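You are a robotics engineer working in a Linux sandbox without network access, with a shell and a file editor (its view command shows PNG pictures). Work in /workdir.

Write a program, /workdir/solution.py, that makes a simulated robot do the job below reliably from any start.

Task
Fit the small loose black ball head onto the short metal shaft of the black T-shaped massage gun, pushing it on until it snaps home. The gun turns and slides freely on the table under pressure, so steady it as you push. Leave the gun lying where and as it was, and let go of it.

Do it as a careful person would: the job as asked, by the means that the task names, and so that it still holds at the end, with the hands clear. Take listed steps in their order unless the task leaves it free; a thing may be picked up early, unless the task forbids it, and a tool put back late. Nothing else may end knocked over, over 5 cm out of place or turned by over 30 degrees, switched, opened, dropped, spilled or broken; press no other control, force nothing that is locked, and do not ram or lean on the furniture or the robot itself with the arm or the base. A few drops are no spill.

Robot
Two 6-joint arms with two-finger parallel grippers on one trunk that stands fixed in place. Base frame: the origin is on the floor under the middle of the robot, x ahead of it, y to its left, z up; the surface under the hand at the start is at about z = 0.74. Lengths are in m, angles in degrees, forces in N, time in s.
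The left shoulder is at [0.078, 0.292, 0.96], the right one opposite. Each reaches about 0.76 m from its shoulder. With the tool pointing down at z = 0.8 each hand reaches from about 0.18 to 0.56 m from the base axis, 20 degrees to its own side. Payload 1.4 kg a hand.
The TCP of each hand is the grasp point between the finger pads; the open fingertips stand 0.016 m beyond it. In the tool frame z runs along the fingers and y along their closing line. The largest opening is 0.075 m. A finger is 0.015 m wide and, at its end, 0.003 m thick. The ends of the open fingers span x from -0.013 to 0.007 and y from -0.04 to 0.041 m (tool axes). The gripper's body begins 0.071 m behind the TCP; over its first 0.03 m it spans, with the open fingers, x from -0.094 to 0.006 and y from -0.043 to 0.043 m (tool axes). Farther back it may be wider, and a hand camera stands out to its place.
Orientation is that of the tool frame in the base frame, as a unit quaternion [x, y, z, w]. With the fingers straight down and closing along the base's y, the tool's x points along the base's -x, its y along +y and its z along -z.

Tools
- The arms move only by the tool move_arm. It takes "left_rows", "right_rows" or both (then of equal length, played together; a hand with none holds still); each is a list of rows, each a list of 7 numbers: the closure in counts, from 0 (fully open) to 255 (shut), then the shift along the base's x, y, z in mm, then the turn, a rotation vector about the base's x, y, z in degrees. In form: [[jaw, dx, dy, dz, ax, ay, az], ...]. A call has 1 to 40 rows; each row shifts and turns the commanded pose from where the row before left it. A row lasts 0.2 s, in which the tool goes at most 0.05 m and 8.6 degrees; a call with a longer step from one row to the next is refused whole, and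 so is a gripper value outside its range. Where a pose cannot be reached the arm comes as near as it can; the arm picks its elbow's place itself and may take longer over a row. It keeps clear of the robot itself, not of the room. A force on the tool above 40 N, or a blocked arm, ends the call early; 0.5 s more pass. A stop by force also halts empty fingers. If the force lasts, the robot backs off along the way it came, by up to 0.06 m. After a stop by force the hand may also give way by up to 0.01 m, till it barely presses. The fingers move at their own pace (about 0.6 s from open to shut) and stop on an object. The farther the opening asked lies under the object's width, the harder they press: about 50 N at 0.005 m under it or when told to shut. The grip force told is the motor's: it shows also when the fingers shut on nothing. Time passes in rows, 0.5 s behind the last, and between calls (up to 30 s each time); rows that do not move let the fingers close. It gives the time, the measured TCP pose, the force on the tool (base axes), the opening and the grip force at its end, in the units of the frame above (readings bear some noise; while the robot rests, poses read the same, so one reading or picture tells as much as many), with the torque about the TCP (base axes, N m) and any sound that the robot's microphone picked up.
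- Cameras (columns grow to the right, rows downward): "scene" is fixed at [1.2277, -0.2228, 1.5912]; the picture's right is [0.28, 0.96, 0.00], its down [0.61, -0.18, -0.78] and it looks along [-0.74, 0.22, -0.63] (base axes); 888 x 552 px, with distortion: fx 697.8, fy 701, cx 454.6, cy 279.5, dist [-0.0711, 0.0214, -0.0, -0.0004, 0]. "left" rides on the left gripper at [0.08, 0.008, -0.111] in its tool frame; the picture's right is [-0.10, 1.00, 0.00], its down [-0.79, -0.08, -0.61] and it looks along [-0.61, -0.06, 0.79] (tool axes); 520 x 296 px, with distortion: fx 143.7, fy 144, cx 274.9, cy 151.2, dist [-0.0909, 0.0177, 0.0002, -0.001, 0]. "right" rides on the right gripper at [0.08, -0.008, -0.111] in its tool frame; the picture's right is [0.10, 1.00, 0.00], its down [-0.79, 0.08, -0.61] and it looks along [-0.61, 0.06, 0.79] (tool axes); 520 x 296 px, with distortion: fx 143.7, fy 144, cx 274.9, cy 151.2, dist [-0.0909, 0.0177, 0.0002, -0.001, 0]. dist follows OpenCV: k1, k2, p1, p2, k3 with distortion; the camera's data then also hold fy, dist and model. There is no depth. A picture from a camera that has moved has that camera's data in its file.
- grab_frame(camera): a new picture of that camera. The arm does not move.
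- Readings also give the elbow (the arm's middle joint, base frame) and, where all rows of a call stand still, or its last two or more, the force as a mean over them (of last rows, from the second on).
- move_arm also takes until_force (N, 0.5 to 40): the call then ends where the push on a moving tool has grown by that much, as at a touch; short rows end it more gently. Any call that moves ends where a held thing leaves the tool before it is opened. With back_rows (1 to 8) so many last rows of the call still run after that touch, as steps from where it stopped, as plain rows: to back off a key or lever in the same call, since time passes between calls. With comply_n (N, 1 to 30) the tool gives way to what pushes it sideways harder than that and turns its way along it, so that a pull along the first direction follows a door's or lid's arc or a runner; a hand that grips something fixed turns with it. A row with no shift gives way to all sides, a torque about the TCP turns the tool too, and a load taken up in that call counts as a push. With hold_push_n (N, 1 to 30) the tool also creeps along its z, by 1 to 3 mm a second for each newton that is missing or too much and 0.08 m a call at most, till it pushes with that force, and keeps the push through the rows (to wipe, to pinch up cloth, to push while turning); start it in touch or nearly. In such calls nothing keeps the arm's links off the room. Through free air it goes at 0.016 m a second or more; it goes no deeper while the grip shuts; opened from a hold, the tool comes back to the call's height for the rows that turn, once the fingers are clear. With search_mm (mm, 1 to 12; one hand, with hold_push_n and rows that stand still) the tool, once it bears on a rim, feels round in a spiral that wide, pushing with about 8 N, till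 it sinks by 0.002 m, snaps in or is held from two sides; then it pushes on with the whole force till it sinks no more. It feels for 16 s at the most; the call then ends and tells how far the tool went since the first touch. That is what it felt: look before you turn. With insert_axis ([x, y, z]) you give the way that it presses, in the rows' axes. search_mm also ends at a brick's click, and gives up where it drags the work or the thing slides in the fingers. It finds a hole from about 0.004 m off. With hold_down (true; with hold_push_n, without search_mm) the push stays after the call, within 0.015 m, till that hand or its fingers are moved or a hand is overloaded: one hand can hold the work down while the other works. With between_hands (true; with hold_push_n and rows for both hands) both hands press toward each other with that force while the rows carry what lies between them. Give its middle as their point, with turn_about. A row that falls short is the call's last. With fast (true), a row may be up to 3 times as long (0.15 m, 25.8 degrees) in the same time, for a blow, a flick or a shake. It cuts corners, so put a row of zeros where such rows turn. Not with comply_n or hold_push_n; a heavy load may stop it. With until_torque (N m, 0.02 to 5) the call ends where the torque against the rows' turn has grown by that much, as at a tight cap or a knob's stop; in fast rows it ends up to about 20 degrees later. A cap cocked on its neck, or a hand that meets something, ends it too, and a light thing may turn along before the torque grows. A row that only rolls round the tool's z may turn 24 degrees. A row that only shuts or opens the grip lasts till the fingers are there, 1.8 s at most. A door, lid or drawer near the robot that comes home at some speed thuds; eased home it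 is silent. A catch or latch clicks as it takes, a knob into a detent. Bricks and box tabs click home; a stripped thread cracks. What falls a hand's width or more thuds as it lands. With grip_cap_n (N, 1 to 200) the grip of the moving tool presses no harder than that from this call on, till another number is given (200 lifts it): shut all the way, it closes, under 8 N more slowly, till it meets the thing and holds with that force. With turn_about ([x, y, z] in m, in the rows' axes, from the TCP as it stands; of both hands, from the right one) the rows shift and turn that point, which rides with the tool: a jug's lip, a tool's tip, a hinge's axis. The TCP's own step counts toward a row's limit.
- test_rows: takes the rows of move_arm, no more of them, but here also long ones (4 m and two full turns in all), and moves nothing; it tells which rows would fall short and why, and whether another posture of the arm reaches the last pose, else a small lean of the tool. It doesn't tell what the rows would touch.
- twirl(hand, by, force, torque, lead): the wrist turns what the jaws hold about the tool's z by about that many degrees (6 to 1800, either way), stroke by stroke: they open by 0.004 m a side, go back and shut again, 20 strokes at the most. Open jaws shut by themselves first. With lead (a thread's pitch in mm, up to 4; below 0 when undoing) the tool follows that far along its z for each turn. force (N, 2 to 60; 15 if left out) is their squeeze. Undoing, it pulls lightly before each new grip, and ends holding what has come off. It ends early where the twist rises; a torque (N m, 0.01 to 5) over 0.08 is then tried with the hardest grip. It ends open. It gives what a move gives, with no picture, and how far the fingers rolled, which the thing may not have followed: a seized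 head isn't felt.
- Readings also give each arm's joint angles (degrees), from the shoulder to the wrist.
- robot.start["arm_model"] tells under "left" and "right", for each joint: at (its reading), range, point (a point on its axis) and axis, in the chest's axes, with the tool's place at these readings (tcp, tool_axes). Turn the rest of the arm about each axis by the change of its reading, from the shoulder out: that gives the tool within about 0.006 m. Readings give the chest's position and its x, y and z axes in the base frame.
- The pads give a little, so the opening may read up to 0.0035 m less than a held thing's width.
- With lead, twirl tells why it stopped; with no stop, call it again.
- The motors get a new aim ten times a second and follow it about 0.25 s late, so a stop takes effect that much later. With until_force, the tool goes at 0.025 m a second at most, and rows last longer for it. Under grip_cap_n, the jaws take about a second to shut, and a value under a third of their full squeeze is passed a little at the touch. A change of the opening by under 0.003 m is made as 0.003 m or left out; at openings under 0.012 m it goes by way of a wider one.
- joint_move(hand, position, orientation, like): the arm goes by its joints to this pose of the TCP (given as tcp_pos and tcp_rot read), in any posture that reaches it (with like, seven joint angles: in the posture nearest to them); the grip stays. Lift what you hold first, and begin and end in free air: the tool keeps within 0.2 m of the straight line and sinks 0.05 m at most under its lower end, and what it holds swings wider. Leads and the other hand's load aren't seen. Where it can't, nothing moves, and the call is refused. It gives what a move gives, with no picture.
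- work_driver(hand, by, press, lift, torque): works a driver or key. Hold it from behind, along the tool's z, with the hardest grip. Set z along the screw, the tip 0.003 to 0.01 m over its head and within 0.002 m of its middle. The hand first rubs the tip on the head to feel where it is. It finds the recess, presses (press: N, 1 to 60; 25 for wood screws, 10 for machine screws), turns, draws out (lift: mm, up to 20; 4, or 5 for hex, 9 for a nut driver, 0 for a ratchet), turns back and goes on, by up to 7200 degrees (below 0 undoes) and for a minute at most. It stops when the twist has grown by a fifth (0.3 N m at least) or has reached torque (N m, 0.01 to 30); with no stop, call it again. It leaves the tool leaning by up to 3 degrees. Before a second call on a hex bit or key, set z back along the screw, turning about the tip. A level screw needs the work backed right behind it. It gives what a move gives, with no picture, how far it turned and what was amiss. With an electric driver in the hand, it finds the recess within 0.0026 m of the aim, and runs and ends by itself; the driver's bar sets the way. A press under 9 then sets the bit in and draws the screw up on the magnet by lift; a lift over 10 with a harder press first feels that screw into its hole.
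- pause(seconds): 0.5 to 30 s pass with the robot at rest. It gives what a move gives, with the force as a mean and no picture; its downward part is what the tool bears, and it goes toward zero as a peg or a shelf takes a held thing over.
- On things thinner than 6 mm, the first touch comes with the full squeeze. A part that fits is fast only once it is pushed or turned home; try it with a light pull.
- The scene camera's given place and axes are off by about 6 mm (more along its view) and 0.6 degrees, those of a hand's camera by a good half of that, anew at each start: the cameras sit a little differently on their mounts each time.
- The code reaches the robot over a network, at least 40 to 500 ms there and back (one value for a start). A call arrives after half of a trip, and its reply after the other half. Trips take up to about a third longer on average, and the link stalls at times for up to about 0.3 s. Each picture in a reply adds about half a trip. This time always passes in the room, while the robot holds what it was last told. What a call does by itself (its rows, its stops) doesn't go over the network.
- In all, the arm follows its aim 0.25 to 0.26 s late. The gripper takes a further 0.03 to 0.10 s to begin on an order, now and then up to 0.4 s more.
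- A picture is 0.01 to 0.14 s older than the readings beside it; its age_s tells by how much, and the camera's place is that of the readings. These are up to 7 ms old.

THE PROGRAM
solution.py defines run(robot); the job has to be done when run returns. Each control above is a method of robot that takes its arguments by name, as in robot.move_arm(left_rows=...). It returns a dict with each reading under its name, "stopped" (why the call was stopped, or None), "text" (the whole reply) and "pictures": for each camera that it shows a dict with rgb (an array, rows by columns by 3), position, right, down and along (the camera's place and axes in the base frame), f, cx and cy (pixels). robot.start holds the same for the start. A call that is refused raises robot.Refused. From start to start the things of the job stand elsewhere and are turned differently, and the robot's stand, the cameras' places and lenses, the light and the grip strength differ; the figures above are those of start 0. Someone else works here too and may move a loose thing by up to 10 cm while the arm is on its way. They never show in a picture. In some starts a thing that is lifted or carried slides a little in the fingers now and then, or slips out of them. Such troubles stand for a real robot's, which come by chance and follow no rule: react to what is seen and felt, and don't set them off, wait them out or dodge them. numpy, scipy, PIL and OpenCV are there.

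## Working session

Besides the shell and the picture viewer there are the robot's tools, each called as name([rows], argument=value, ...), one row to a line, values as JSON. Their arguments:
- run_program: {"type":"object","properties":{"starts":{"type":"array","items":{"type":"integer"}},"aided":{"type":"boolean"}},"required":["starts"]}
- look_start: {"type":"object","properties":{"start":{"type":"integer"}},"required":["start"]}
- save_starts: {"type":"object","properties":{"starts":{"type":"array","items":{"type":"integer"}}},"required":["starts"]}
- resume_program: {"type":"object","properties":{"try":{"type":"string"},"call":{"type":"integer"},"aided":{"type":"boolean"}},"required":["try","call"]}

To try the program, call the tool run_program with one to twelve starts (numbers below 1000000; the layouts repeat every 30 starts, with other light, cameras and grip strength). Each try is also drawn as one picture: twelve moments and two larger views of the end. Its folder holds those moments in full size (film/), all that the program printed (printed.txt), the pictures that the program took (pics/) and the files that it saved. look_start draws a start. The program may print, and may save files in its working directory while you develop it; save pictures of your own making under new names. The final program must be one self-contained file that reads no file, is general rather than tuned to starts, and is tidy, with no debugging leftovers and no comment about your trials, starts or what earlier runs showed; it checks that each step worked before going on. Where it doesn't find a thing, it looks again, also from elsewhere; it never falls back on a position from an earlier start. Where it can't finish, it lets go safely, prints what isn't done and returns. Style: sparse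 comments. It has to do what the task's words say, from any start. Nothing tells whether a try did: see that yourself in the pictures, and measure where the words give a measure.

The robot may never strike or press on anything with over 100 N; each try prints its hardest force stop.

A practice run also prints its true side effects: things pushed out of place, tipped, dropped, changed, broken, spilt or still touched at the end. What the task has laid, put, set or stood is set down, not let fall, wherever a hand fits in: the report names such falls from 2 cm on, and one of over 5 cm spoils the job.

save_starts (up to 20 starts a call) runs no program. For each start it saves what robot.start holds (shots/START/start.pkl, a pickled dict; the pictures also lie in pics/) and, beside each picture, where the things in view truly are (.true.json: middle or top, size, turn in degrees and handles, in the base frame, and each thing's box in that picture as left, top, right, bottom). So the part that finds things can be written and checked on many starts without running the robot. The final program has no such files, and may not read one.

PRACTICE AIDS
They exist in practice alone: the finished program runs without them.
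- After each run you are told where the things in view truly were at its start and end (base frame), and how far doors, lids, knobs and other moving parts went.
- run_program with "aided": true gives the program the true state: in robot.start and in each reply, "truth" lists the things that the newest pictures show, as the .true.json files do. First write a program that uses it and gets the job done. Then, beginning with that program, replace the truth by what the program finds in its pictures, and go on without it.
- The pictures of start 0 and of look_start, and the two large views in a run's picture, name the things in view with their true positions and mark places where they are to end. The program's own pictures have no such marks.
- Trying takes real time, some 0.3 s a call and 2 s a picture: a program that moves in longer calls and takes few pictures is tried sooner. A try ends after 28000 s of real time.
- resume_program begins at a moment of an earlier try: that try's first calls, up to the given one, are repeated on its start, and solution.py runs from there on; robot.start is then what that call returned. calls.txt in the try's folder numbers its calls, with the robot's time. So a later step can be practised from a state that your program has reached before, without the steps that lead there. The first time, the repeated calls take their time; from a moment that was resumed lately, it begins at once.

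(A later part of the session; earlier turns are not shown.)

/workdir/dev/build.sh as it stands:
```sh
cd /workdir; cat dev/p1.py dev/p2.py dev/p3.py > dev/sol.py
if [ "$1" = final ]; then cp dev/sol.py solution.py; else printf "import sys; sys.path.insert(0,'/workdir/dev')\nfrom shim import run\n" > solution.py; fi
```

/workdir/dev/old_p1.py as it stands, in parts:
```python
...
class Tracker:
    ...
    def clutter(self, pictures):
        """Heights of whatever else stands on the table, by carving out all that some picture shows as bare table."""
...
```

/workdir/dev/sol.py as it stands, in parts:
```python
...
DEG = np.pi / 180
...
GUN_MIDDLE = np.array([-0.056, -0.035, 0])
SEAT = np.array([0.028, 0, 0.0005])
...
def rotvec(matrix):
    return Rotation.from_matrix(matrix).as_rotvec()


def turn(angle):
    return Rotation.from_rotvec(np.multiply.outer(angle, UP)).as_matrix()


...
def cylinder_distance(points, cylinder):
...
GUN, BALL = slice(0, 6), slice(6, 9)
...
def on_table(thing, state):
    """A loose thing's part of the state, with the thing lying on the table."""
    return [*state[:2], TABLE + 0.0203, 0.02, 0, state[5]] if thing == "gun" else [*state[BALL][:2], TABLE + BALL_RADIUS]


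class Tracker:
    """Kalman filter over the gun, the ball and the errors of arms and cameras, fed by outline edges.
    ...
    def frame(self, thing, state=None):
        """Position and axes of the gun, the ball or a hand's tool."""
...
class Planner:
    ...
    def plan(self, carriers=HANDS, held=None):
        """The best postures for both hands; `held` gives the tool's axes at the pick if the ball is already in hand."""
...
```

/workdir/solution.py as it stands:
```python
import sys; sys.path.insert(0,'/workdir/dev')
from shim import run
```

```bash
cd /workdir; sed -n 331,667p dev/p1.py; cat dev/shim.py; cat dev/sum.py; cat dev/lg.sh
```

```text
        return self.bearer if self.bearer in HANDS else None

    def frame(self, thing, state=None):
        """Position and axes of the gun, the ball or a hand's tool."""
        state = self.state if state is None else state
        if thing == "gun":
            axes = rot(state[5] * UP) @ rot([state[3], state[4], 0])
            return state[:3] - axes @ GUN_MIDDLE, axes
        if thing == "ball":
            position, axes = self.frame(self.bearer, state) if self.bearer else (np.zeros(3), np.eye(3))
            return position + axes @ state[BALL], np.eye(3)
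        position, axes = self.read[thing]
        error = self.pose_error(thing, state)
        return position + error[:3], rot(error[3:]) @ axes

    def pose_error(self, hand, state):
        return state[POSE_ERROR[hand]] + self.levers[hand] @ (state[JOINT_ERROR[hand]] + self.droop[hand])

    def ball_on_gun(self):
        origin, axes = self.frame("gun")
        return (self.frame("ball")[0] - origin) @ axes

    def as_read(self, hand, position, axes):
        error = self.pose_error(hand, self.state)
        return position - error[:3], rot(-error[3:]) @ axes

    def joints(self, hand):
        return inverse(hand, *self.read[hand])

    def follow(self, reply):
        for hand in HANDS:
            self.gap[hand], self.force[hand] = reply[hand + "_finger_gap"], np.array(reply[hand + "_wrist_force"])
            self.moved_to(hand, np.array(reply[hand + "_tcp_pos"]), Rotation.from_quat(reply[hand + "_tcp_rot"]).as_matrix())

    def moved_to(self, hand, position, axes):
        before = self.read.get(hand, (position, axes))
        shift, angle = size(position - before[0]), size(rotvec(axes @ before[1].T))
        play = np.clip(0.4 * shift, 0.0001, 0.0006)
        drift = np.repeat([size([play, 0.02 * shift, 0.008 * angle]), size([4 * play, 0.1 * shift, 0.04 * angle])], 3)
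        drift = np.minimum(drift, 0.95 * HAND_SPREAD)
        keep = np.ones(len(self.state))
        keep[POSE_ERROR[hand]] = np.sqrt(1 - (drift / HAND_SPREAD) ** 2)
        self.state, self.cov = self.state * keep, self.cov * np.outer(keep, keep)
        self.loosen(POSE_ERROR[hand], drift)
        self.read[hand] = position, axes
        self.levers[hand], self.droop[hand] = jacobian(hand, self.joints(hand)), droop(hand, self.joints(hand))

    def loosen(self, part, spread):
        self.cov[part, part] += np.diag(np.square(spread))

    def unsettle(self, much):
        """Allow for the hands and what they grip to have given way."""
        for hand in HANDS:
            self.loosen(POSE_ERROR[hand], much * np.repeat([0.0007, 0.003], 3))
        if "gun" in self.gripped:
            self.loosen(GUN, much * np.array([0.0007, 0.0007, 0.0003, 0.004, 0.007, 0.007]))
        if "ball" in self.gripped:
            self.loosen(BALL, much * np.array([0.0005, 0.0001, 0.0005]))

    def reset(self, part, value, spread):
        self.state[part] = value
        self.cov[part, :] = self.cov[:, part] = 0
        self.loosen(part, spread)

    def take_ball(self, hand):
        def in_tool(state):
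            position, axes = self.frame(hand, state)
            return np.r_[state[GUN], (self.frame("ball", state)[0] - position) @ axes, state[BALL.stop:]]
        slope = derivative(in_tool, self.state)
        self.state, self.cov, self.bearer = in_tool(self.state), slope @ self.cov @ slope.T, hand
        self.loosen(BALL, [0.0007] * 3)
        self.reset(slice(7, 8), 0, [0.0003])
        self.gripped.add("ball")

    def seat_ball(self, play):
        self.bearer = "gun"
        self.reset(BALL, SEAT, [play] * 3)

    def lose_ball(self):
        self.reset(BALL, self.frame("ball")[0], LOOSE["ball"][1])
        self.bearer = None
        self.gripped.discard("ball")
        self.known.discard("ball")

    def settle_gun(self, play):
        """Take the gun to lie flat on the table, having shifted by about `play`."""
        self.loosen(GUN, play * np.array([1, 1, 0, 0, 0, 10]))
        self.reset(slice(2, 5), on_table("gun", self.state)[2:5], play * np.array([0.3, 4, 4]))

    def carry_gun(self, hand, before):
        """Let the gun follow the hand that has slid it, whose frame was `before`."""
        position, axes = self.frame(hand)
        self.state[:2] = (position + axes @ before[1].T @ (self.state[:3] - before[0]))[:2]
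        self.state[5] += rotvec(axes @ before[1].T)[2]
        self.settle_gun(0.004)

    def touch_table(self, hand):
        """Take in that the table bears a hand up; False if the fingertips are too high for that."""
        tips = np.vstack([finger(FINGER_INNER_EDGE, side, self.gap[hand]) for side in (1, -1)])

        def height(state):
            return self.placed(hand, tips, state)[:, 2].min(keepdims=True) - TABLE
        if height(self.state) > 0.012:
            return False
        self.loosen(POSE_ERROR[hand], 0.6 * HAND_SPREAD)
        slope = derivative(height, self.state)
        gain = self.cov @ slope.T / (slope @ self.cov @ slope.T + 0.001 ** 2)
        self.state, self.cov = self.state - gain @ height(self.state), self.cov - gain @ slope @ self.cov
        return True

    def eye(self, camera, view, state):
        if camera == "scene":
            error = state[POSE_ERROR[camera]]
            return view.position + error[:3], rot(error[3:]) @ view.axes
        position, axes = self.frame(camera, state)
        return position + axes @ (self.mount[camera][0] + state[MOUNT_ERROR[camera]]), axes @ self.mount[camera][1]

    def outline(self, thing, eye, state):
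        origin, axes = self.frame(thing, state)
        eye = (eye - origin) @ axes
        if thing in HANDS:
            return finger_outline(eye, self.gap[thing])
        return gun_outline(eye) if thing == "gun" else ball_outline(eye)

    def placed(self, thing, points, state):
        origin, axes = self.frame(thing, state)
        return origin + points @ axes.T

    def cover(self, camera, view, state):
        """The pixels that each known thing and each arm takes up."""
        bodies = {"ball": [self.placed("ball", BALL_RADIUS * BLOB, state)], "gun": [
            self.placed("gun", np.vstack([end + r * circle(unit(b - a), 24) for end in (a, (a + b) / 2, b)]), state)
            for a, b, r in (BARREL, HANDLE, SHAFT)]}
        eye, axes = self.eye(camera, view, state)
        for hand in HANDS:
            centres, radii = arm_spheres(hand, self.joints(hand), self.gap[hand])
            centres = self.placed(hand, (centres - self.read[hand][0]) @ self.read[hand][1], state)
            bodies[hand] = [self.placed(hand, finger(FINGER_CORNERS, side, self.gap[hand]), state) for side in (1, -1)]
            bodies[hand] += [centre + radius * BLOB for centre, radius in zip(centres[FINGER_PARTS:], radii[FINGER_PARTS:])
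                             if (centre - eye) @ axes[:, 2] > 0.6 * radius]
        masks = {thing: np.zeros(view.grey.shape, np.uint8) for thing in bodies}
        for thing, clouds in bodies.items():
            for cloud in clouds:
                cloud = cloud[(cloud - eye) @ axes[:, 2] > 0.004]
                if len(cloud):
                    cv2.fillConvexPoly(masks[thing], cv2.convexHull(np.rint(view.project(cloud, eye, axes)).astype(np.int32)), 1)
        return masks

    @staticmethod
    def open_to_view(masks, but=None):
        free = ~np.any([mask for thing, mask in masks.items() if thing != but], 0)
        free[:3] = free[-3:] = free[:, :3] = free[:, -3:] = False
        return free

    def match(self, camera, view, thing, state, free, shifts, depth):
        """For each shift of a thing, how well a dark-on-bright outline fits there (1 at best) and how much of it shows."""
        eye, axes = self.eye(camera, view, state)
        points, normals = self.outline(thing, eye, state)
        skip = 1
        if thing in LOOSE:
            skip, depth = 3, np.clip(3.2 * size(self.frame(thing, state)[0] - eye) / view.focal[0], depth, 0.009)
        inner, outer = (view.project(self.placed(thing, (points + k * normals)[::skip], state) + shifts[:, None], eye, axes)
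                        for k in (-depth, depth))
        shown = view.sample(free, inner) & view.sample(free, outer)
        contrast = np.clip((view.sample(view.tone, outer) - view.sample(view.tone, inner)) / 0.3 - 1, -1, 1)
        return (contrast * shown).sum(1) / np.maximum(shown.sum(1), 1), shown.mean(1)

    def search(self, camera, view, thing, state, free, shifts, turns, depth, least):
        """The state with a thing shifted and turned to where at least a share `least` of it fits best, and that fit."""
        best, found = 0, (None, 0)
        frame = self.frame(self.bearer, state)[1] if thing == "ball" and self.bearer else np.eye(3)
        for angle in turns if thing == "gun" else [0]:
            trial = state.copy()
            trial[5] += angle
            fit, shown = self.match(camera, view, thing, trial, free, shifts, depth)
            score = np.where((fit > 0.55) & (shown > least), fit * np.sqrt(shown), 0)
            score -= 0.08 * size(shifts) / size(shifts).max() + 0.02 * abs(angle) / max(turns)
            if score.max() > best:
                best, found = score.max(), (trial, fit[score.argmax()])
                trial[LOOSE[thing][0]][:3] += shifts[score.argmax()] @ frame
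        return found

    def find(self, camera, view, thing, state, free):
        """The state with a thing put about where the picture shows it, or None."""
        near = NEARBY, np.array([0, -4, 4]) * DEG, 0.004, 0.12
        known, part = thing in self.known, LOOSE[thing][0]
        found, fit = self.search(camera, view, thing, state, free, *near) if known else (None, 0)
        if fit > 0.85 or thing in self.gripped:
            return found
        lying = state.copy()
        lying[part] = on_table(thing, state)
        step, span, swing = (0.008 if thing == "gun" else 0.004), (0.14 if known else 0.3), (40 if known else 180)
        shifts = grid(np.arange(-span, span, step), 1.2 * np.arange(-span, span, step), [0])
        rough, better = self.search(camera, view, thing, lying, free, shifts, np.arange(-swing, swing + 1, 10) * DEG, step + 0.001, 0.45)
        if better < max(fit + 0.1, 0.6):
            return found
        refined, _ = self.search(camera, view, thing, rough, free, *near)
        return rough if refined is None else refined

    def calibrate(self, hand, picture):
        """Find how a hand's camera sits from the open fingers in its picture."""
        view, state = View(picture), self.state.copy()
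        shifts = grid(*[np.arange(-0.009, 0.0091, 0.001)] * 3)
        free = self.open_to_view(self.cover(hand, view, state), hand)
        fit, _ = self.match(hand, view, hand, state, free, shifts @ self.frame(hand)[1].T, 0.002)
        state[MOUNT_ERROR[hand]] -= shifts[(fit - 10 * size(shifts)).argmax()]
        self.state, self.cov = self.fit(hand, view, [hand], state, 3)[:2]

    def fit(self, camera, view, things, state, reach):
        """Refine a state against the edges; also gives its clash with the belief and how much of each outline was found and shows."""
        prior = np.linalg.inv(self.cov)
        for stage, reach in enumerate(np.geomspace(reach, 1.5, 5 + int(reach / 7))):
            if stage in (0, 2, 4):
                masks = self.cover(camera, view, state)
                free = {thing: self.open_to_view(masks, thing) for thing in things}
            eye = self.eye(camera, view, state)
            outlines = {thing: self.outline(thing, eye[0], state) for thing in things}

            def pixels(state, out=0.0):
                points = [self.placed(thing, points + out * normals, state) for thing, (points, normals) in outlines.items()]
                return view.project(np.vstack(points), *self.eye(camera, view, state))
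            at = pixels(state)
            millimetre = pixels(state, 0.001) - at + 1e-9
            normals, blur = unit(millimetre), np.hypot(0.45, 0.2 * size(millimetre))
            at = at + state[EDGE_BIAS[camera]] * normals
            owner = np.concatenate([[thing] * len(outlines[thing][0]) for thing in things])
            offset, clear = view.edges(at, normals, np.where(owner == "gun", reach, min(reach, 6)))
            shown = np.zeros(len(at), bool)
            for thing in things:
                shown |= (owner == thing) & np.all([view.sample(free[thing], at + k * normals) for k in (-2, 1, 4)], 0)
            slope = derivative(lambda state: dot(pixels(state), normals) + state[EDGE_BIAS[camera]], state)
            step = np.zeros(len(state))
            for scale in np.geomspace(reach, max(reach / 4, 0.4), 4):
                weight = (clear & shown) / (1 + ((offset - slope @ step) / (2 * blur * scale)) ** 2) ** 2 / blur ** 2
                information = prior + slope.T @ (slope * weight[:, None])
                step = np.linalg.solve(information, slope.T @ (weight * offset) - prior @ (state - self.state))
            state = state + step
        good = clear & shown & (abs(offset - slope @ step) < 1.8 * blur)
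        found = {thing: (good[owner == thing].mean(), shown[owner == thing].mean()) for thing in things}
        return state, np.linalg.inv(information), (state - self.state) @ prior @ (state - self.state), found

    def see(self, camera, picture):
        """Take in a picture; tells for the gun and the ball whether each is "seen", "missing" or "hidden"."""
        view = View(picture)
        if camera in HANDS:
            axes = view.axes @ self.mount[camera][1].T
            self.moved_to(camera, view.position - axes @ self.mount[camera][0], axes)
        self.loosen(GUN, [0.0001] * 3 + [0.001] * 3)
        self.loosen(BALL, [0.0006, 0.0001, 0.0006] if camera == self.carrier else [0.0001] * 3)
        guess, things, report = self.state.copy(), [], {}
        for thing in LOOSE:
            free = self.open_to_view(self.cover(camera, view, guess), thing)
            fit, shown = self.match(camera, view, thing, guess, free, np.zeros((1, 3)), 0.004)
            report[thing] = "missing" if shown[0] > 0.3 and fit[0] < 0 else "hidden"
            found = self.find(camera, view, thing, guess, free)
            if found is not None:
                guess = found
                things.append(thing)
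        fingers = [camera] if camera in HANDS and self.gap[camera] > 0.07 else []
        belief = self.state, self.cov
        anew, doubt = [thing for thing in things if thing not in self.known], False
        while things:
            self.state, self.cov = belief[0].copy(), belief[1].copy()
            if doubt:
                self.unsettle(4)
            for thing in anew:
                self.reset(LOOSE[thing][0], on_table(thing, guess), LOOSE[thing][1])
            fits = [self.fit(camera, view, things + fingers, guess, 6)]
            if "gun" in things and fits[0][3]["gun"][0] < 0.85 * fits[0][3]["gun"][1]:
                fits.append(self.fit(camera, view, things + fingers, guess, 18))
            state, cov, clash, found = max(fits, key=lambda fit: sum(good for good, _ in fit[3].values()) - 0.003 * fit[2])
            movable = [thing for thing in things if thing not in self.gripped and thing not in anew]
            poor = [thing for thing in things if found[thing][0] < max(0.08, (0.6 if thing in anew else 0.45) * found[thing][1])]
            glimpsed = [thing for thing in things if found[thing][0] < 0.25 and clash > 10]
            if clash > 35 and movable and not glimpsed:
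                anew.append(max(movable, key=lambda thing: size((guess - belief[0])[LOOSE[thing][0]][:2])))
            elif glimpsed or poor:
                dropped = (glimpsed + poor)[0]
                things.remove(dropped)
                guess[LOOSE[dropped][0]] = belief[0][LOOSE[dropped][0]]
                anew = [thing for thing in things if thing not in self.known]
            elif clash > 20 and not doubt:
                guess, doubt = state, True
            else:
                belief = state, cov
                break
        self.state, self.cov = belief
        self.known.update(things)
        return {thing: "seen" if thing in things else report[thing] for thing in LOOSE}


def derivative(function, state):
    base = function(state)
    return np.stack([(function(state + step) - base) / 1e-6 for step in 1e-6 * np.eye(len(state))], -1)


class Clutter:
    """Whatever else may stand on the table: all the space through which no picture has shown something plain and bright."""

    CORNER, CELL, SHAPE = np.array([0.1, -0.55, TABLE + 0.008]), 0.01, (75, 115, 36)

    def __init__(self, tracker):
        self.tracker = tracker
        self.cells = self.CORNER + self.CELL * grid(*map(np.arange, self.SHAPE))
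        self.solid = self.cells[:, 0] > 0.32
        self.distances = None

    @staticmethod
    def plain(view, masks):
        """The wide, smooth, bright and colourless stretches of a picture."""
        calm = cv2.medianBlur(view.rgb, 7)
        grey = calm.mean(2) + 8
        plain = (grey > 0.4 * np.percentile(grey, 75)) & (np.ptp(calm, axis=2) < 0.3 * grey)
        plain &= cv2.dilate(grey, disc(2)) < 1.13 * cv2.erode(grey, disc(2))
        loose = cv2.dilate(masks["gun"] | masks["ball"], disc(5)) > 0
        plain = (plain | loose) & ~(masks["left"] | masks["right"]).astype(bool)
        patches = cv2.connectedComponents(cv2.morphologyEx(plain.astype(np.uint8), cv2.MORPH_OPEN, disc(len(grey) // 30)))[1]
        return (patches > 0) & (np.bincount(patches.ravel())[patches] > 0.025 * patches.size) & ~loose

    def carve(self, camera, picture):
        tracker, view = self.tracker, View(picture)
        eye, axes = tracker.eye(camera, view, tracker.state)
        plain = np.pad(self.plain(view, tracker.cover(camera, view, tracker.state))[1:-1, 1:-1], 1)
        self.solid &= ~view.sample(plain, view.project(self.cells, eye, axes)) | ((self.cells - eye) @ axes[:, 2] < 0.05)
        if "gun" in tracker.known:
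            self.solid &= gun_distance(self.cells, tracker.frame("gun")) > 0.03
        if "ball" in tracker.known:
            self.solid &= size(self.cells - tracker.frame("ball")[0]) > 0.045
        solid = self.solid.reshape(self.SHAPE)
        tops = np.cumsum(solid - 0.5, 2).argmax(2)
        standing = (np.arange(self.SHAPE[2]) <= tops[..., None]) & solid[..., :1]
        self.distances = self.CELL * distance_transform_edt(~binary_opening(standing, np.ones((2, 2, 1))))

    def distance(self, points):
        index = np.rint((points - self.CORNER) / self.CELL).astype(int)
        inside = np.clip(index, 0, np.array(self.SHAPE) - 1)
        return np.hypot(self.distances[tuple(np.moveaxis(inside, -1, 0))], self.CELL * size(index - inside))
import sys,pickle,time,traceback,os,copy,numpy as np
import sol
from sol import *
np.set_printoptions(precision=1,suppress=True,linewidth=250,sign=' ')
LOG=open('log.txt','w',buffering=1); EV=[]; GUNS=[]; S={'n':0,'clock':0,'truth':{},'depth':0}
def log(*a): print(*a,file=LOG)
def desc(R):
    hd=(np.degrees(np.arctan2(-R[0,1],R[1,1]))+180)%360
    return f'{hd:.0f}/{np.degrees(np.arcsin(-R[2,0])):.0f}/{np.degrees(np.arcsin(R[2,1])):.0f}'
def truth_of(T):
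    g,b=T.get('massage gun'),T.get('ball head')
    if not g or not b: return None
    G=turn(g['yaw']*DEG); t=np.array(g['centre'])+G@[.046,.047,.001]
    return t,G,np.array(b['centre']),b['tilt'],g['tilt']
def line(k,T):
    t=truth_of(T); o=f'est{k.ball_on_gun()*1000}'
    if t:
        f=k.frame('gun'); o+=f' true{(t[2]-t[0])@t[1]*1000} tilt{t[3]}/{t[4]} dg{(f[0]-t[0])*1000}{np.degrees(rotvec(f[1]@t[1].T))[2]:.1f} db{(k.frame("ball")[0]-t[2])*1000}'
    return o
class Proxy:
    Refused=Exception
    def __init__(s,r): s.r=r; s.start=r.start; s.Refused=r.Refused; s.note(r.start)
    def note(s,r):
        for t in r.get('truth') or []: S['truth'][t['name']]=t
        S['clock']=r.get('clock',S['clock'])
    def __getattr__(s,n):
        def f(**k):
            r=getattr(s.r,n)(**k); S['n']+=1; s.note(r)
            if n=='grab_frame' and r.get('heard'): log('      grab !!',r['heard'])
            t=S['truth'].get('massage gun')
            if t and n!='grab_frame': GUNS.append((S['n'],*t['centre'][:2],t['yaw'],t['foot_top_z'][1]))
            if n!='grab_frame':
                ex={a:v for a,v in r.items() if not a.startswith(('left_tcp','right_tcp','chest')) and not a.endswith(('_force','mean force','_torque','_gap','joint angles','_elbow',"tool's z of")) and a not in('text','clock','truth','pictures') and 'stops so far' not in a and v}
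                hs=[h for h in HANDS if h+'_rows' in k or k.get('hand')==h]; t=truth_of(S['truth'])
                log(f"  {S['n']:3d} {S['clock']:5.1f} {n[:4]}",*[f"{h[0]}{len(k.get(h+'_rows',[]))} p{np.array(r[h+'_tcp_pos'])*1000} F{np.array(r.get(h+'_mean force',r[h+'_wrist_force']))} g{r[h+'_finger_gap']*1000:.1f}" for h in hs],f'true{(t[2]-t[0])@t[1]*1000} t{t[3]}' if t else '',('!!',ex) if ex else '')
            return r
        return f
def record(name):
    f=getattr(Tracker,name)
    def g(s,*a):
        top=S['depth']==0; S['depth']+=1
        try: r=f(s,*a)
        finally: S['depth']-=1
        if top:
            if name=='follow': a=({k:v for k,v in a[0].items() if k not in('pictures','text')},)
            EV.append((name,a,dict(S['truth']),S['n'],set(s.gripped)))
            if name=='touch_table': log('   !! touch',a[0],r)
            if name=='see':
                l=([f[2:] for f in S.pop('fits',[]) if f[0] is s.state]+[(0,{})])[0]; log(f"L {S['n']:3d} {a[0][:5]:5s} {r['gun'][0]}{r['ball'][0]} c{l[0]:.0f}",' '.join(f'{t[0]}{v[0]*100:.0f}/{v[1]*100:.0f}' for t,v in l[1].items()),line(s,S['truth']))
        return r
    setattr(Tracker,name,g)
for n in('follow','see','calibrate','take_ball','seat_ball','lose_ball','settle_gun','loosen','reset','carry_gun','touch_table','unsettle'): record(n)
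_fit=Tracker.fit
def fit(s,*a):
    r=_fit(s,*a); S.setdefault('fits',[]).append(r); return r
Tracker.fit=fit
def announce(name):
    f=getattr(Job,name)
    def g(s,*a,**k):
        log('#',name,*[np.round(np.array(x)*1000,1) if isinstance(x,(list,np.ndarray)) and np.ndim(x)==1 and not isinstance(x[0],str) else x for x in a if not callable(x) and not isinstance(x,(dict,tuple)) and not (isinstance(x,list) and isinstance(x[0],tuple)) and np.ndim(x)<2])
        try: return f(s,*a,**k)
        except Trouble as e: log('## trouble in',name,e); raise
    setattr(Job,name,g)
for n in 'survey regrip_ball seek_shaft fetch_ball hold_gun fit_ball release_ball release_gun leave_gun bring_ball press locate close_in put_ball_back back_off slide_gun give_up step_aside clear_hands'.split():
    if hasattr(Job,n): announce(n)
_plan=Planner.plan
def plan(s,*a,**k):
    t0=time.time(); p=_plan(s,*a,**k); log(f"# plan {p['cost']:.2f} carrier {p['carrier']} hold {p['hold'][0][:2]*1000} {desc(p['hold'][1])} fit {desc(p['fit'])} pick {desc(p['pick'])} {'slide'+str(np.r_[(p['place'][0]+p['place'][1]@GUN_MIDDLE-s.tracker.state[:3])[:2]*1000,rotvec(p['place'][1]@s.tracker.frame('gun')[1].T)[2]/DEG].round().astype(int)) if p['place'] else ''} {time.time()-t0:.1f}s"); return p
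Planner.plan=plan
def run(robot):
    try: sol.run(Proxy(robot))
    except Exception: traceback.print_exc(file=LOG); print(traceback.format_exc()[-400:])
    finally:
        b=S['truth'].get('ball head'); log('GUNS',GUNS); b and log('BALLZ',b['foot_top_z'])
        log('END',S['n'],S['clock'],truth_of(S['truth']) and ((lambda t:((t[2]-t[0])@t[1]*1000,t[3]))(truth_of(S['truth']))))
        pickle.dump((robot.start,EV),open('events.pkl','wb'))
import sys,glob,re,numpy as np,os
def vec(s,key):
    m=re.search(key+r'\[([^\]]*)\]',s); return np.array(m.group(1).split(),float) if m else None
np.set_printoptions(precision=1,suppress=True)
for pat in sys.argv[1:]:
  for d in sorted(glob.glob(f'/workdir/runs/{pat}*'),key=lambda d:(d.split('_')[0],int(d.split('start')[-1]))):
    if not os.path.exists(d+'/log.txt'): continue
    L=open(d+'/log.txt').read().split('\n'); plans=[l for l in L if l.startswith('# plan')]
    o=os.path.basename(d)[9:]+' '+(re.sub(r' pick \S+| \S+s$','',re.sub(r'\s+',' ',plans[-1][7:])).replace('carrier ','').replace('hold ','') if plans else '')+f' np{len(plans)}'
    i=[k for k,l in enumerate(L) if re.match(r'# bring_ball \[ *0\.7 +\S+ +-1',l)]
    if i:
        l=[l for l in L[:i[0]] if l.startswith('L')][-1]
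        if vec(l,'true') is not None: o+=f" err{vec(l,'est')-vec(l,'true')} "+re.search(r'tilt\S*',l).group(0)
    sn=[k for k,l in enumerate(L) if 'snap' in l and '!!' in l]
    o+=f" tries{len(i)} "+('SNAP@'+[l for l in L[:sn[0]] if l.startswith('#')][-1][2:].replace('bring_ball','b')[:11] if sn else 'NOSNAP')
    o+=f" regrips{sum(l.startswith('# regrip') for l in L)}"
    G=[np.array(eval(l[5:])) for l in L if l.startswith('GUNS')]
    if G and len(G[0]):
        G=G[0]; k=[k for k,l in enumerate(L) if l.startswith('# close_in') and ' gun' in l]
        grip=[int(l.split()[0]) for l in L[k[0]:] if re.match(r' +\d+ ',l) and 29<float(re.findall(r' g([\d.]+)',l)[0])<48 and not re.search(r'[lr]\d\d+ p',l)] if k else []
        j=np.flatnonzero(G[:,0]<grip[0]) if grip else [0]; ref=G[j[max(len(j)-4,0)]]
        dd=lambda a,b:f'{np.hypot(*(a-b)[1:3])*1000:.0f}mm/{((a-b)[3]+180)%360-180:.0f}'
        o+=f" dist {dd(ref,G[0])} gun {dd(G[-1],ref)} top{G[:,4].max()*1000-782:.0f}"
    e=[l for l in L if l.startswith('END')]; z=[l[6:] for l in L if l.startswith('BALLZ')]
    o+=' '+(e[0].replace('array','')[4:] if e else 'NOEND')+(' HOME' if z and eval(z[0])[0]<=.746 and sn else '')
    print(re.sub(r' +',' ',o).replace('[ ','['))
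    for l in L:
        if l.startswith('## ') and 'trouble in' in l and l.split()[3] in('fetch_ball','hold_gun','fit_ball','leave_gun','release_ball','give_up','back_off','locate') or ('!!' in l and 'snap' not in l) or 'Error' in l: print('     ',l[:14],l[l.find('!!'):][:230] if '!!' in l else l[14:200])
# lg.sh RUN FROMREGEX NLINES : compact log
awk -v p="$2" '$0~p{f=1} f' /workdir/runs/$1/log.txt | head -$3 | sed -E 's/ dg\[.*//; s/  +/ /g; s/\[ /[/g; s/ move / /' | cut -c1-${4:-170}
```

```bash
cd /workdir; python dev/sum.py 046 | cut -c1-220 | head -40; ls shots | tr '\n' ' '; cat dev/t22.py; ls runs | tail -30 | tr '\n' ' '
```

```text
52 1.20 right [-95.5 0. ] 0/-25/0 fit 209/-27/7 np3 err[0.7 -0.6 0.4] tilt5/1 tries1 SNAP@press 7 17 regrips1 dist 77mm/1 gun 1mm/0 top0 109 117.6 (([27.7, 0.5, 0. ]), 1) HOME
58 0.79 right [-96.4 0.8] 175/35/-7 fit 179/-24/1 np3 err[0.1 0.3 0.2] tilt3/1 tries1 SNAP@press 7 22 regrips1 dist 96mm/1 gun 2mm/-1 top0 101 111.3 (([28.4, -0.5, 0. ]), 1) HOME
59 10.63 right [-61.7 -73.7] 260/40/-12 fit 144/-15/9 slide[-73 -88 -160] np7 err[-8.1 0. -0.9] tilt53/1 tries31 NOSNAP regrips0 dist 0mm/0 gun 6mm/-1 top3 1179 1127.0 (([-58.2, -254.3, -7. ]), 56)
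      ## trouble in  fit_ball the ball does not go onto the shaft
      ## trouble in  fit_ball the ball does not go onto the shaft
      ## trouble in  fit_ball the ball does not go onto the shaft
      ## trouble in  fit_ball the ball does not go onto the shaft
         !! touch le !! touch left True
      ## trouble in  fit_ball the ball does not go onto the shaft
100 2.28 left [-96.9 -0. ] 180/40/0 fit 184/-20/0 slide[0 0 60] np2 err[0.7 -1. -2. ] tilt2/3 tries1 SNAP@b [0.7 0. regrips0 dist 0mm/0 gun 3mm/0 top6 82 105.2 (([28.4, -0.5, 0. ]), 1) HOME
101 0.79 left [-96.4 0.8] 175/35/-7 fit 193/-26/1 np2 err[0.6 0.3 0. ] tilt4/1 tries1 SNAP@b [0.7 0. regrips0 dist 0mm/0 gun 0mm/-1 top0 73 90.1 (([27.8, 0.6, 0. ]), 1) HOME
102 0.95 right [-60.8 -61. ] 86/-30/7 fit 160/6/-1 np2 err[1. -0.3 -0.3] tilt4/1 tries1 SNAP@b [0.7 0. regrips0 dist 0mm/0 gun 1mm/-3 top1 59 67.4 (([28.2, -0.4, 0. ]), 1) HOME
103 1.62 left [-60. -45.] 90/-30/0 fit 156/15/1 np2 tries0 NOSNAP regrips0 dist 73mm/0 gun 0mm/0 top0 63 111.2 (([220.5, 42.9, -7. ]), 27)
      ## trouble in  hold_gun no posture lets both hands work on the gun
      ## trouble in  hold_gun no posture lets both hands work on the gun
      ## trouble in  hold_gun no posture lets both hands work on the gun
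      ## trouble in  hold_gun no posture lets both hands work on the gun
      ## trouble in  hold_gun no posture lets both hands work on the gun
104 1.25 right [-97.2 -0. ] 180/45/0 fit 183/-13/1 np2 err[0.7 0.8 2. ] tilt4/1 tries1 SNAP@b [0.7 0. regrips0 dist 0mm/0 gun 1mm/0 top0 63 64.1 (([28.5, -0.6, 0. ]), 1) HOME
0 1 10 11 12 13 14 15 16 17 18 19 2 20 21 22 23 24 25 26 27 28 29 3 4 5 6 7 8 9 """t22.py RUNGLOB : plans from the survey pictures, and true clearances from cup and flask"""
import sys,pickle,glob,os,time,numpy as np
os.environ['OMP_NUM_THREADS']='1'
sys.path.insert(0,'/workdir/dev')
from sol import *
np.set_printoptions(precision=0,suppress=True,linewidth=250)
def desc(R):
    hd=(np.degrees(np.arctan2(-R[0,1],R[1,1]))+180)%360
    return f'{hd:.0f}/{np.degrees(np.arcsin(-R[2,0])):.0f}/{np.degrees(np.arcsin(R[2,1])):.0f}'
for d in [d for p in sys.argv[1:] for d in sorted(glob.glob(f'/workdir/runs/{p}'))]:
    st,EV=pickle.load(open(d+'/events.pkl','rb')); k=Tracker(st); P=Planner(k); i=0
    for name,a,T,n,g in EV:
        if name=='follow' and n==0: continue
        getattr(k,name)(*a)
        if name=='see':
            P.clutter.carve(*a); i+=1
            if i==6: break
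    b=np.array(T['ball head']['centre']); cy=[(np.r_[b[:2]+o,.74],np.r_[b[:2]+o,top],r) for o,r,top in(([.188,-.157],.044,.837),([.188,-.255],.038,1.005))]
    t0=time.time(); p=P.plan(); t0=time.time()-t0; h=p['carrier']; G=p['place'] or k.frame('gun'); o=[]
    for hand,(pos,ax) in((h,(b-p['pick']@BALL_IN_TOOL,p['pick'])),(h,on(G,SEAT-p['fit']@BALL_IN_TOOL+APPROACH,p['fit'])),(OTHER[h],on(k.frame('gun'),*p['hold']))):
        c,r=arm_spheres(hand,inverse(hand,pos,ax),.05); o.append(f"{min((cylinder_distance(c,q)-r).min() for q in cy)*1000:.0f}({P.crowding(c,r):.1f})")
    print(os.path.basename(d),f"{p['cost']:.2f} {h} hold {p['hold'][0][:2]*1000} {desc(p['hold'][1])} fit {desc(p['fit'])} pick {desc(p['pick'])} {np.r_[(G[0]+G[1]@GUN_MIDDLE-k.state[:3])[:2]*1000,rotvec(G[1]@k.frame('gun')[1].T)[2]/DEG].round().astype(int)} {t0:.1f}s",*o)
043_start53 043_start54 043_start55 043_start57 044_start48 044_start52 044_start56 044_start58 044_start59 044_start87 045_start0 045_start10 045_start15 045_start17 045_start18 045_start2 045_start26 045_start3 045_start52 045_start58 045_start59 045_start7 046_start100 046_start101 046_start102 046_start103 046_start104 046_start52 046_start58 046_start59 
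```

```bash
cd /workdir; cat > dev/t24.py <<'EOF'
"""t24.py : plans for all layouts from true poses, for several side-tilt weights"""
import sys,pickle,glob,os,time,json,numpy as np
os.environ['OMP_NUM_THREADS']='1'
sys.path.insert(0,'/workdir/dev')
import sol
from sol import *
np.set_printoptions(precision=0,suppress=True,linewidth=250)
def desc(R):
    hd=(np.degrees(np.arctan2(-R[0,1],R[1,1]))+180)%360
    return f'{hd:.0f}/{np.degrees(np.arcsin(-R[2,0])):.0f}/{np.degrees(np.arcsin(R[2,1])):.0f}'
def setup(s):
    st=pickle.load(open(f'/workdir/shots/{s}/start.pkl','rb')); k=Tracker(st); P=Planner(k)
    T=json.load(open(glob.glob(f'/workdir/shots/{s}/pics/*scene*.true.json')[0])); T=T if isinstance(T,list) else [v for v in T.values() if isinstance(v,list)][0]
    T={t['name']:t for t in T}; g,b=T['massage gun'],np.array(T['ball head']['centre'])
    G=turn(g['yaw']*DEG); seat=np.array(g['centre'])+G@[.046,.047,.001]
    k.state[GUN]=np.r_[seat+G@(GUN_MIDDLE-SEAT),0.02,0,g['yaw']*DEG]; k.state[GUN]=on_table('gun',k.state); k.state[BALL]=b
    cy=[(np.r_[b[:2]+o,.74],np.r_[b[:2]+o,top],r+.01) for o,r,top in(([.188,-.157],.044,.837),([.188,-.255],.038,1.005))]
    P.clutter.distance=lambda p:np.maximum(np.min([cylinder_distance(p,c) for c in cy],0),0)
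    return k,P
def show(k,p):
    G=p['place'] or k.frame('gun')
    return f"{p['cost']:.2f} {p['carrier'][0]} h{p['hold'][0][:2]*1000} {desc(p['hold'][1])} f{desc(p['fit'])} {np.r_[(G[0]+G[1]@GUN_MIDDLE-k.state[:3])[:2]*1000,rotvec(G[1]@k.frame('gun')[1].T)[2]/DEG].round().astype(int) if p['place'] else ''}"
if __name__=='__main__':
  for s in range(30):
    k,P=setup(s); p=P.plan(); o=show(k,p)
    if abs(p['fit'][2,1])>.05:
        f=Planner.fits
        def fits(s,*a):
            r=f(s,*a); return (*r[:4],r[4]+1000*r[2][:,2,1]**2)
        Planner.fits=fits; o+='  ||  '+show(k,P.plan()); Planner.fits=f
    print(s,o,flush=True)
EOF
bash dev/build.sh; python dev/t24.py
```

```text
0 1.86 r h[-60. -42.] 90/-0/0 f180/-30/0 [-24 -54 140]
1 0.67 r h[-96.   1.] 177/25/-7 f180/-30/0 
2 1.80 r h[-61. -43.] 89/-10/8 f162/-30/0 [ 62 -88 -60]
3 0.80 r h[-96.   0.] 0/-30/0 f198/-30/0 
4 2.82 r h[-60. -74.] 270/40/0 f156/-25/0 [  0   0 -20]
5 0.19 l h[-61. -43.] 89/-5/8 f180/-30/0 
6 1.40 r h[-96.   0.] 0/-30/0 f216/-30/0 
7 0.91 r h[-61. -61.] 86/-30/7 f156/5/0 
8 3.05 r h[-61. -74.] 265/40/-6 f186/-30/0 [-82 -41  20]
9 1.63 r h[-96.  -1.] 4/-30/-7 f216/-30/0 
10 1.99 l h[-60. -74.] 270/45/0 f174/-5/0 
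11 0.71 l h[-96.   1.] 176/30/-7 f186/-30/0 
12 0.65 r h[-61. -43.] 89/-5/8 f174/-25/0 
13 1.82 l h[-59. -45.] 94/-30/-7 f160/15/-8   ||  1.84 r h[-96.   0.] 0/-30/0 f192/-30/0 [ 0  0 40]
14 0.64 r h[-96.   1.] 177/25/-7 f180/-30/0 
15 0.43 r h[-61. -43.] 89/-10/8 f180/-30/0 
16 0.71 l h[-61. -39.] 94/30/7 f162/-30/0 
17 1.87 r h[-61. -45.] 87/-25/7 f168/-30/0 [ 35 -55 -60]
18 2.39 l h[-61. -38.] 95/40/6 f192/-30/0 [-131   -4   60]
19 1.28 r h[-60. -43.] 90/-5/0 f186/-30/0 [-17 -33  20]
20 0.79 l h[-61. -42.] 90/-0/8 f184/-30/-7   ||  1.58 l h[-61. -61.] 86/-30/7 f162/25/0 
21 1.26 r h[-96.   0.] 0/-30/0 f194/-30/7   ||  1.66 r h[-96.   0.] 0/-30/0 f186/-30/0 
22 1.63 r h[-96.   0.] 0/-30/0 f194/-30/7   ||  1.71 r h[-96.   0.] 0/-30/0 f198/-30/0 [-15 -75   0]
23 1.30 l h[-61. -40.] 92/15/8 f174/-30/0 [  0   0 -40]
24 2.13 r h[-96.   1.] 177/25/-7 f174/-30/0 [  1 -85 -60]
25 1.20 r h[-60. -61.] 90/-30/0 f161/10/-8   ||  1.44 r h[-60. -61.] 90/-30/0 f162/-0/0 
26 1.55 l h[-59. -61.] 94/-30/-7 f166/15/-8   ||  1.92 l h[-96.   1.] 175/35/-7 f180/-25/0 [ 0  0 60]
27 3.26 r h[-60. -74.] 270/45/0 f174/-5/0 [-170 -161   20]
28 1.28 r h[-96.   1.] 177/25/-7 f174/-30/0 
29 1.83 r h[-61. -45.] 87/-25/7 f162/-30/0 [ -46 -100  -40]
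```

```bash
cd /workdir; bash dev/lg.sh 046_start103 'close_in' 200 200 | cut -c1-190 | grep -v '^# locate' | awk 'NR<28 || /put_ball/ {f=1} NR==28{f=0} f' 
```

```text
# close_in left ball [-1. 0. 8.5] [2. 0.7 1.6]
 6 20.1 l19 p[371.9 -104.9 827. ] F[-6. 7.8 -0.1] g75.0 true[152.5 79.8 -6. ] t0 
L 7 left hs c3 b100/100 l100/100 est[153.8 77.7 -7.1] true[152.5 79.8 -6. ] tilt0/1
 8 22.9 l6 p[371.1 -119.2 800.2] F[-1.5 2.4 1.5] g75.0 true[152.5 79.8 -6. ] t0 
 9 24.5 l4 p[367. -114.1 791.4] F[-4.1 5.4 0.2] g75.0 true[152.5 79.8 -6. ] t0 
L 10 left hs c2 b100/100 l100/100 est[153.8 77.7 -7.1] true[152.5 79.8 -6. ] tilt0/1
 11 26.9 l4 p[366.7 -116.5 793.2] F[-0.6 1.9 -0.5] g75.0 true[152.5 79.8 -6. ] t0 
L 12 left hs c0 b100/100 l100/100 est[153.8 77.7 -7.1] true[152.5 79.8 -6. ] tilt0/1
 13 29.5 l5 p[369.8 -121.4 786. ] F[0.6 0.2 1.7] g75.0 true[152.5 79.8 -6. ] t0 
 14 31.1 l4 p[366. -116.4 773.8] F[-0.5 1.6 1.1] g75.0 true[152.5 79.8 -6. ] t0 
 15 32.8 l4 p[366. -116.9 774.4] F[-4.8 6.8 0.3] g75.0 true[152.5 79.8 -6. ] t0 
L 16 left hs c0 b100/100 l100/100 est[153.8 77.7 -7.1] true[152.5 79.8 -6. ] tilt0/1
 17 35.3 l4 p[366.8 -117.3 775.3] F[-4.7 6. 0.4] g75.0 true[152.5 79.8 -6. ] t0 
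L 18 left hs c1 b100/100 l100/100 est[153.8 77.7 -7.1] true[152.5 79.8 -6. ] tilt0/1
 19 37.3 l1 p[367.1 -117.3 775.4] F[0.1 -0.3 -0.1] g53.0 true[152.5 79.8 -6. ] t0 
 20 38.9 l4 p[366.9 -116.4 767.4] F[-0.2 0.7 0.5] g53.0 true[152.5 79.8 -6. ] t0 
L 21 left hs c0 b100/100 est[153.8 77.7 -7.1] true[152.5 79.8 -6. ] tilt0/1
 22 41.3 l4 p[368.8 -118.6 767.8] F[1. -1.1 -0.2] g53.0 true[152.5 79.8 -6. ] t0 
 23 42.9 l4 p[367.4 -116.3 767.1] F[-2.3 3.1 -0.2] g53.0 true[152.5 79.8 -6. ] t0 
L 24 left hs c0 b100/100 est[153.8 77.7 -7.1] true[152.5 79.8 -6. ] tilt0/1
 25 45.3 l4 p[369.5 -117.8 770.1] F[-2.7 2.9 0. ] g53.0 true[152.5 79.8 -6. ] t0 
 26 47.0 l4 p[368.6 -117.3 769. ] F[-2.7 3.1 0.6] g53.0 true[152.5 79.8 -6. ] t0 
L 27 left hs c0 b100/100 est[153.8 77.7 -7.1] true[152.5 79.8 -6. ] tilt0/1
 28 49.0 l1 p[368.8 -116.9 767.1] F[1.5 -1.8 0.2] g40.0 true[152.5 79.8 -6. ] t0 
L 29 left hs c0 b85/85 est[153.8 77.7 -7.1] true[152.5 79.8 -6. ] tilt0/1
 30 50.9 l1 p[368.3 -116.6 765.7] F[3. -4.1 0. ] g25.0 true[152. 78.5 -6. ] t5 
 31 52.8 l5 p[365.7 -113.3 814.8] F[-3.7 5.2 -1.5] g25.0 true[150.2 75.4 43. ] t6 
# put_ball_back
 53 91.3 r22 p[427.5 -375.8 986.9] F[5.9 1.4 0.8] g75.0 true[-113.3 -64.2 206. ] t6 
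 54 96.8 l23 p[369.3 -104.2 824. ] F[-4.7 6.4 -0.6] g25.0 true[204. 38.2 54. ] t6 
 55 99.4 l9 p[370.5 -117.1 765.4] F[-0.5 0.8 1. ] g25.0 true[213.9 45.3 -5. ] t5 
 56 101.0 l4 p[370.4 -117.2 764.7] F[4.9 -5.8 2. ] g25.0 true[213.9 45.3 -6. ] t4 
 57 102.7 l4 p[370.5 -116.7 764.7] F[-0.4 0.9 1.7] g25.0 true[213.9 45.3 -6. ] t4 
 58 104.3 l4 p[369.6 -115.9 764.5] F[-1.3 1.7 1.4] g25.0 true[213.4 43.9 -6. ] t5 
# release_ball
 59 106.4 l1 p[370.4 -115.9 764.9] F[0.2 0. -0.2] g45.0 true[222. 51.4 -7. ] t47 
 60 108.0 l4 p[354.2 -132.1 804.6] F[-6.9 9.9 -0.7] g45.0 true[220.5 42.9 -7. ] t27 
L 61 left hs c0 b100/100 est[223.9 40.9 -6.3] true[220.5 42.9 -7. ] tilt27/1
L 62 right hs c17 b27/42 r100/100 est[222.5 46.9 -6.5] true[220.5 42.9 -7. ] tilt27/1
# clear_hands
# step_aside left
 63 111.2 l3 p[325. -89.7 800.8] F[4.1 -4.7 -0.6] g45.0 true[220.5 42.9 -7. ] t27 
# step_aside right
GUNS [(1, 0.343, 0.124, -116.0, 0.782), (2, 0.343, 0.124, -116.0, 0.782), (6, 0.343, 0.124, -116.0, 0.782), (8, 0.343, 0.124, -116.0, 0.782), (9, 0.343, 0.124, -116.0, 0.782), (11, 0.343, 0.
BALLZ [0.732, 0.776]
END 63 111.2 (array([220.5, 42.9, -7. ]), 27)
```

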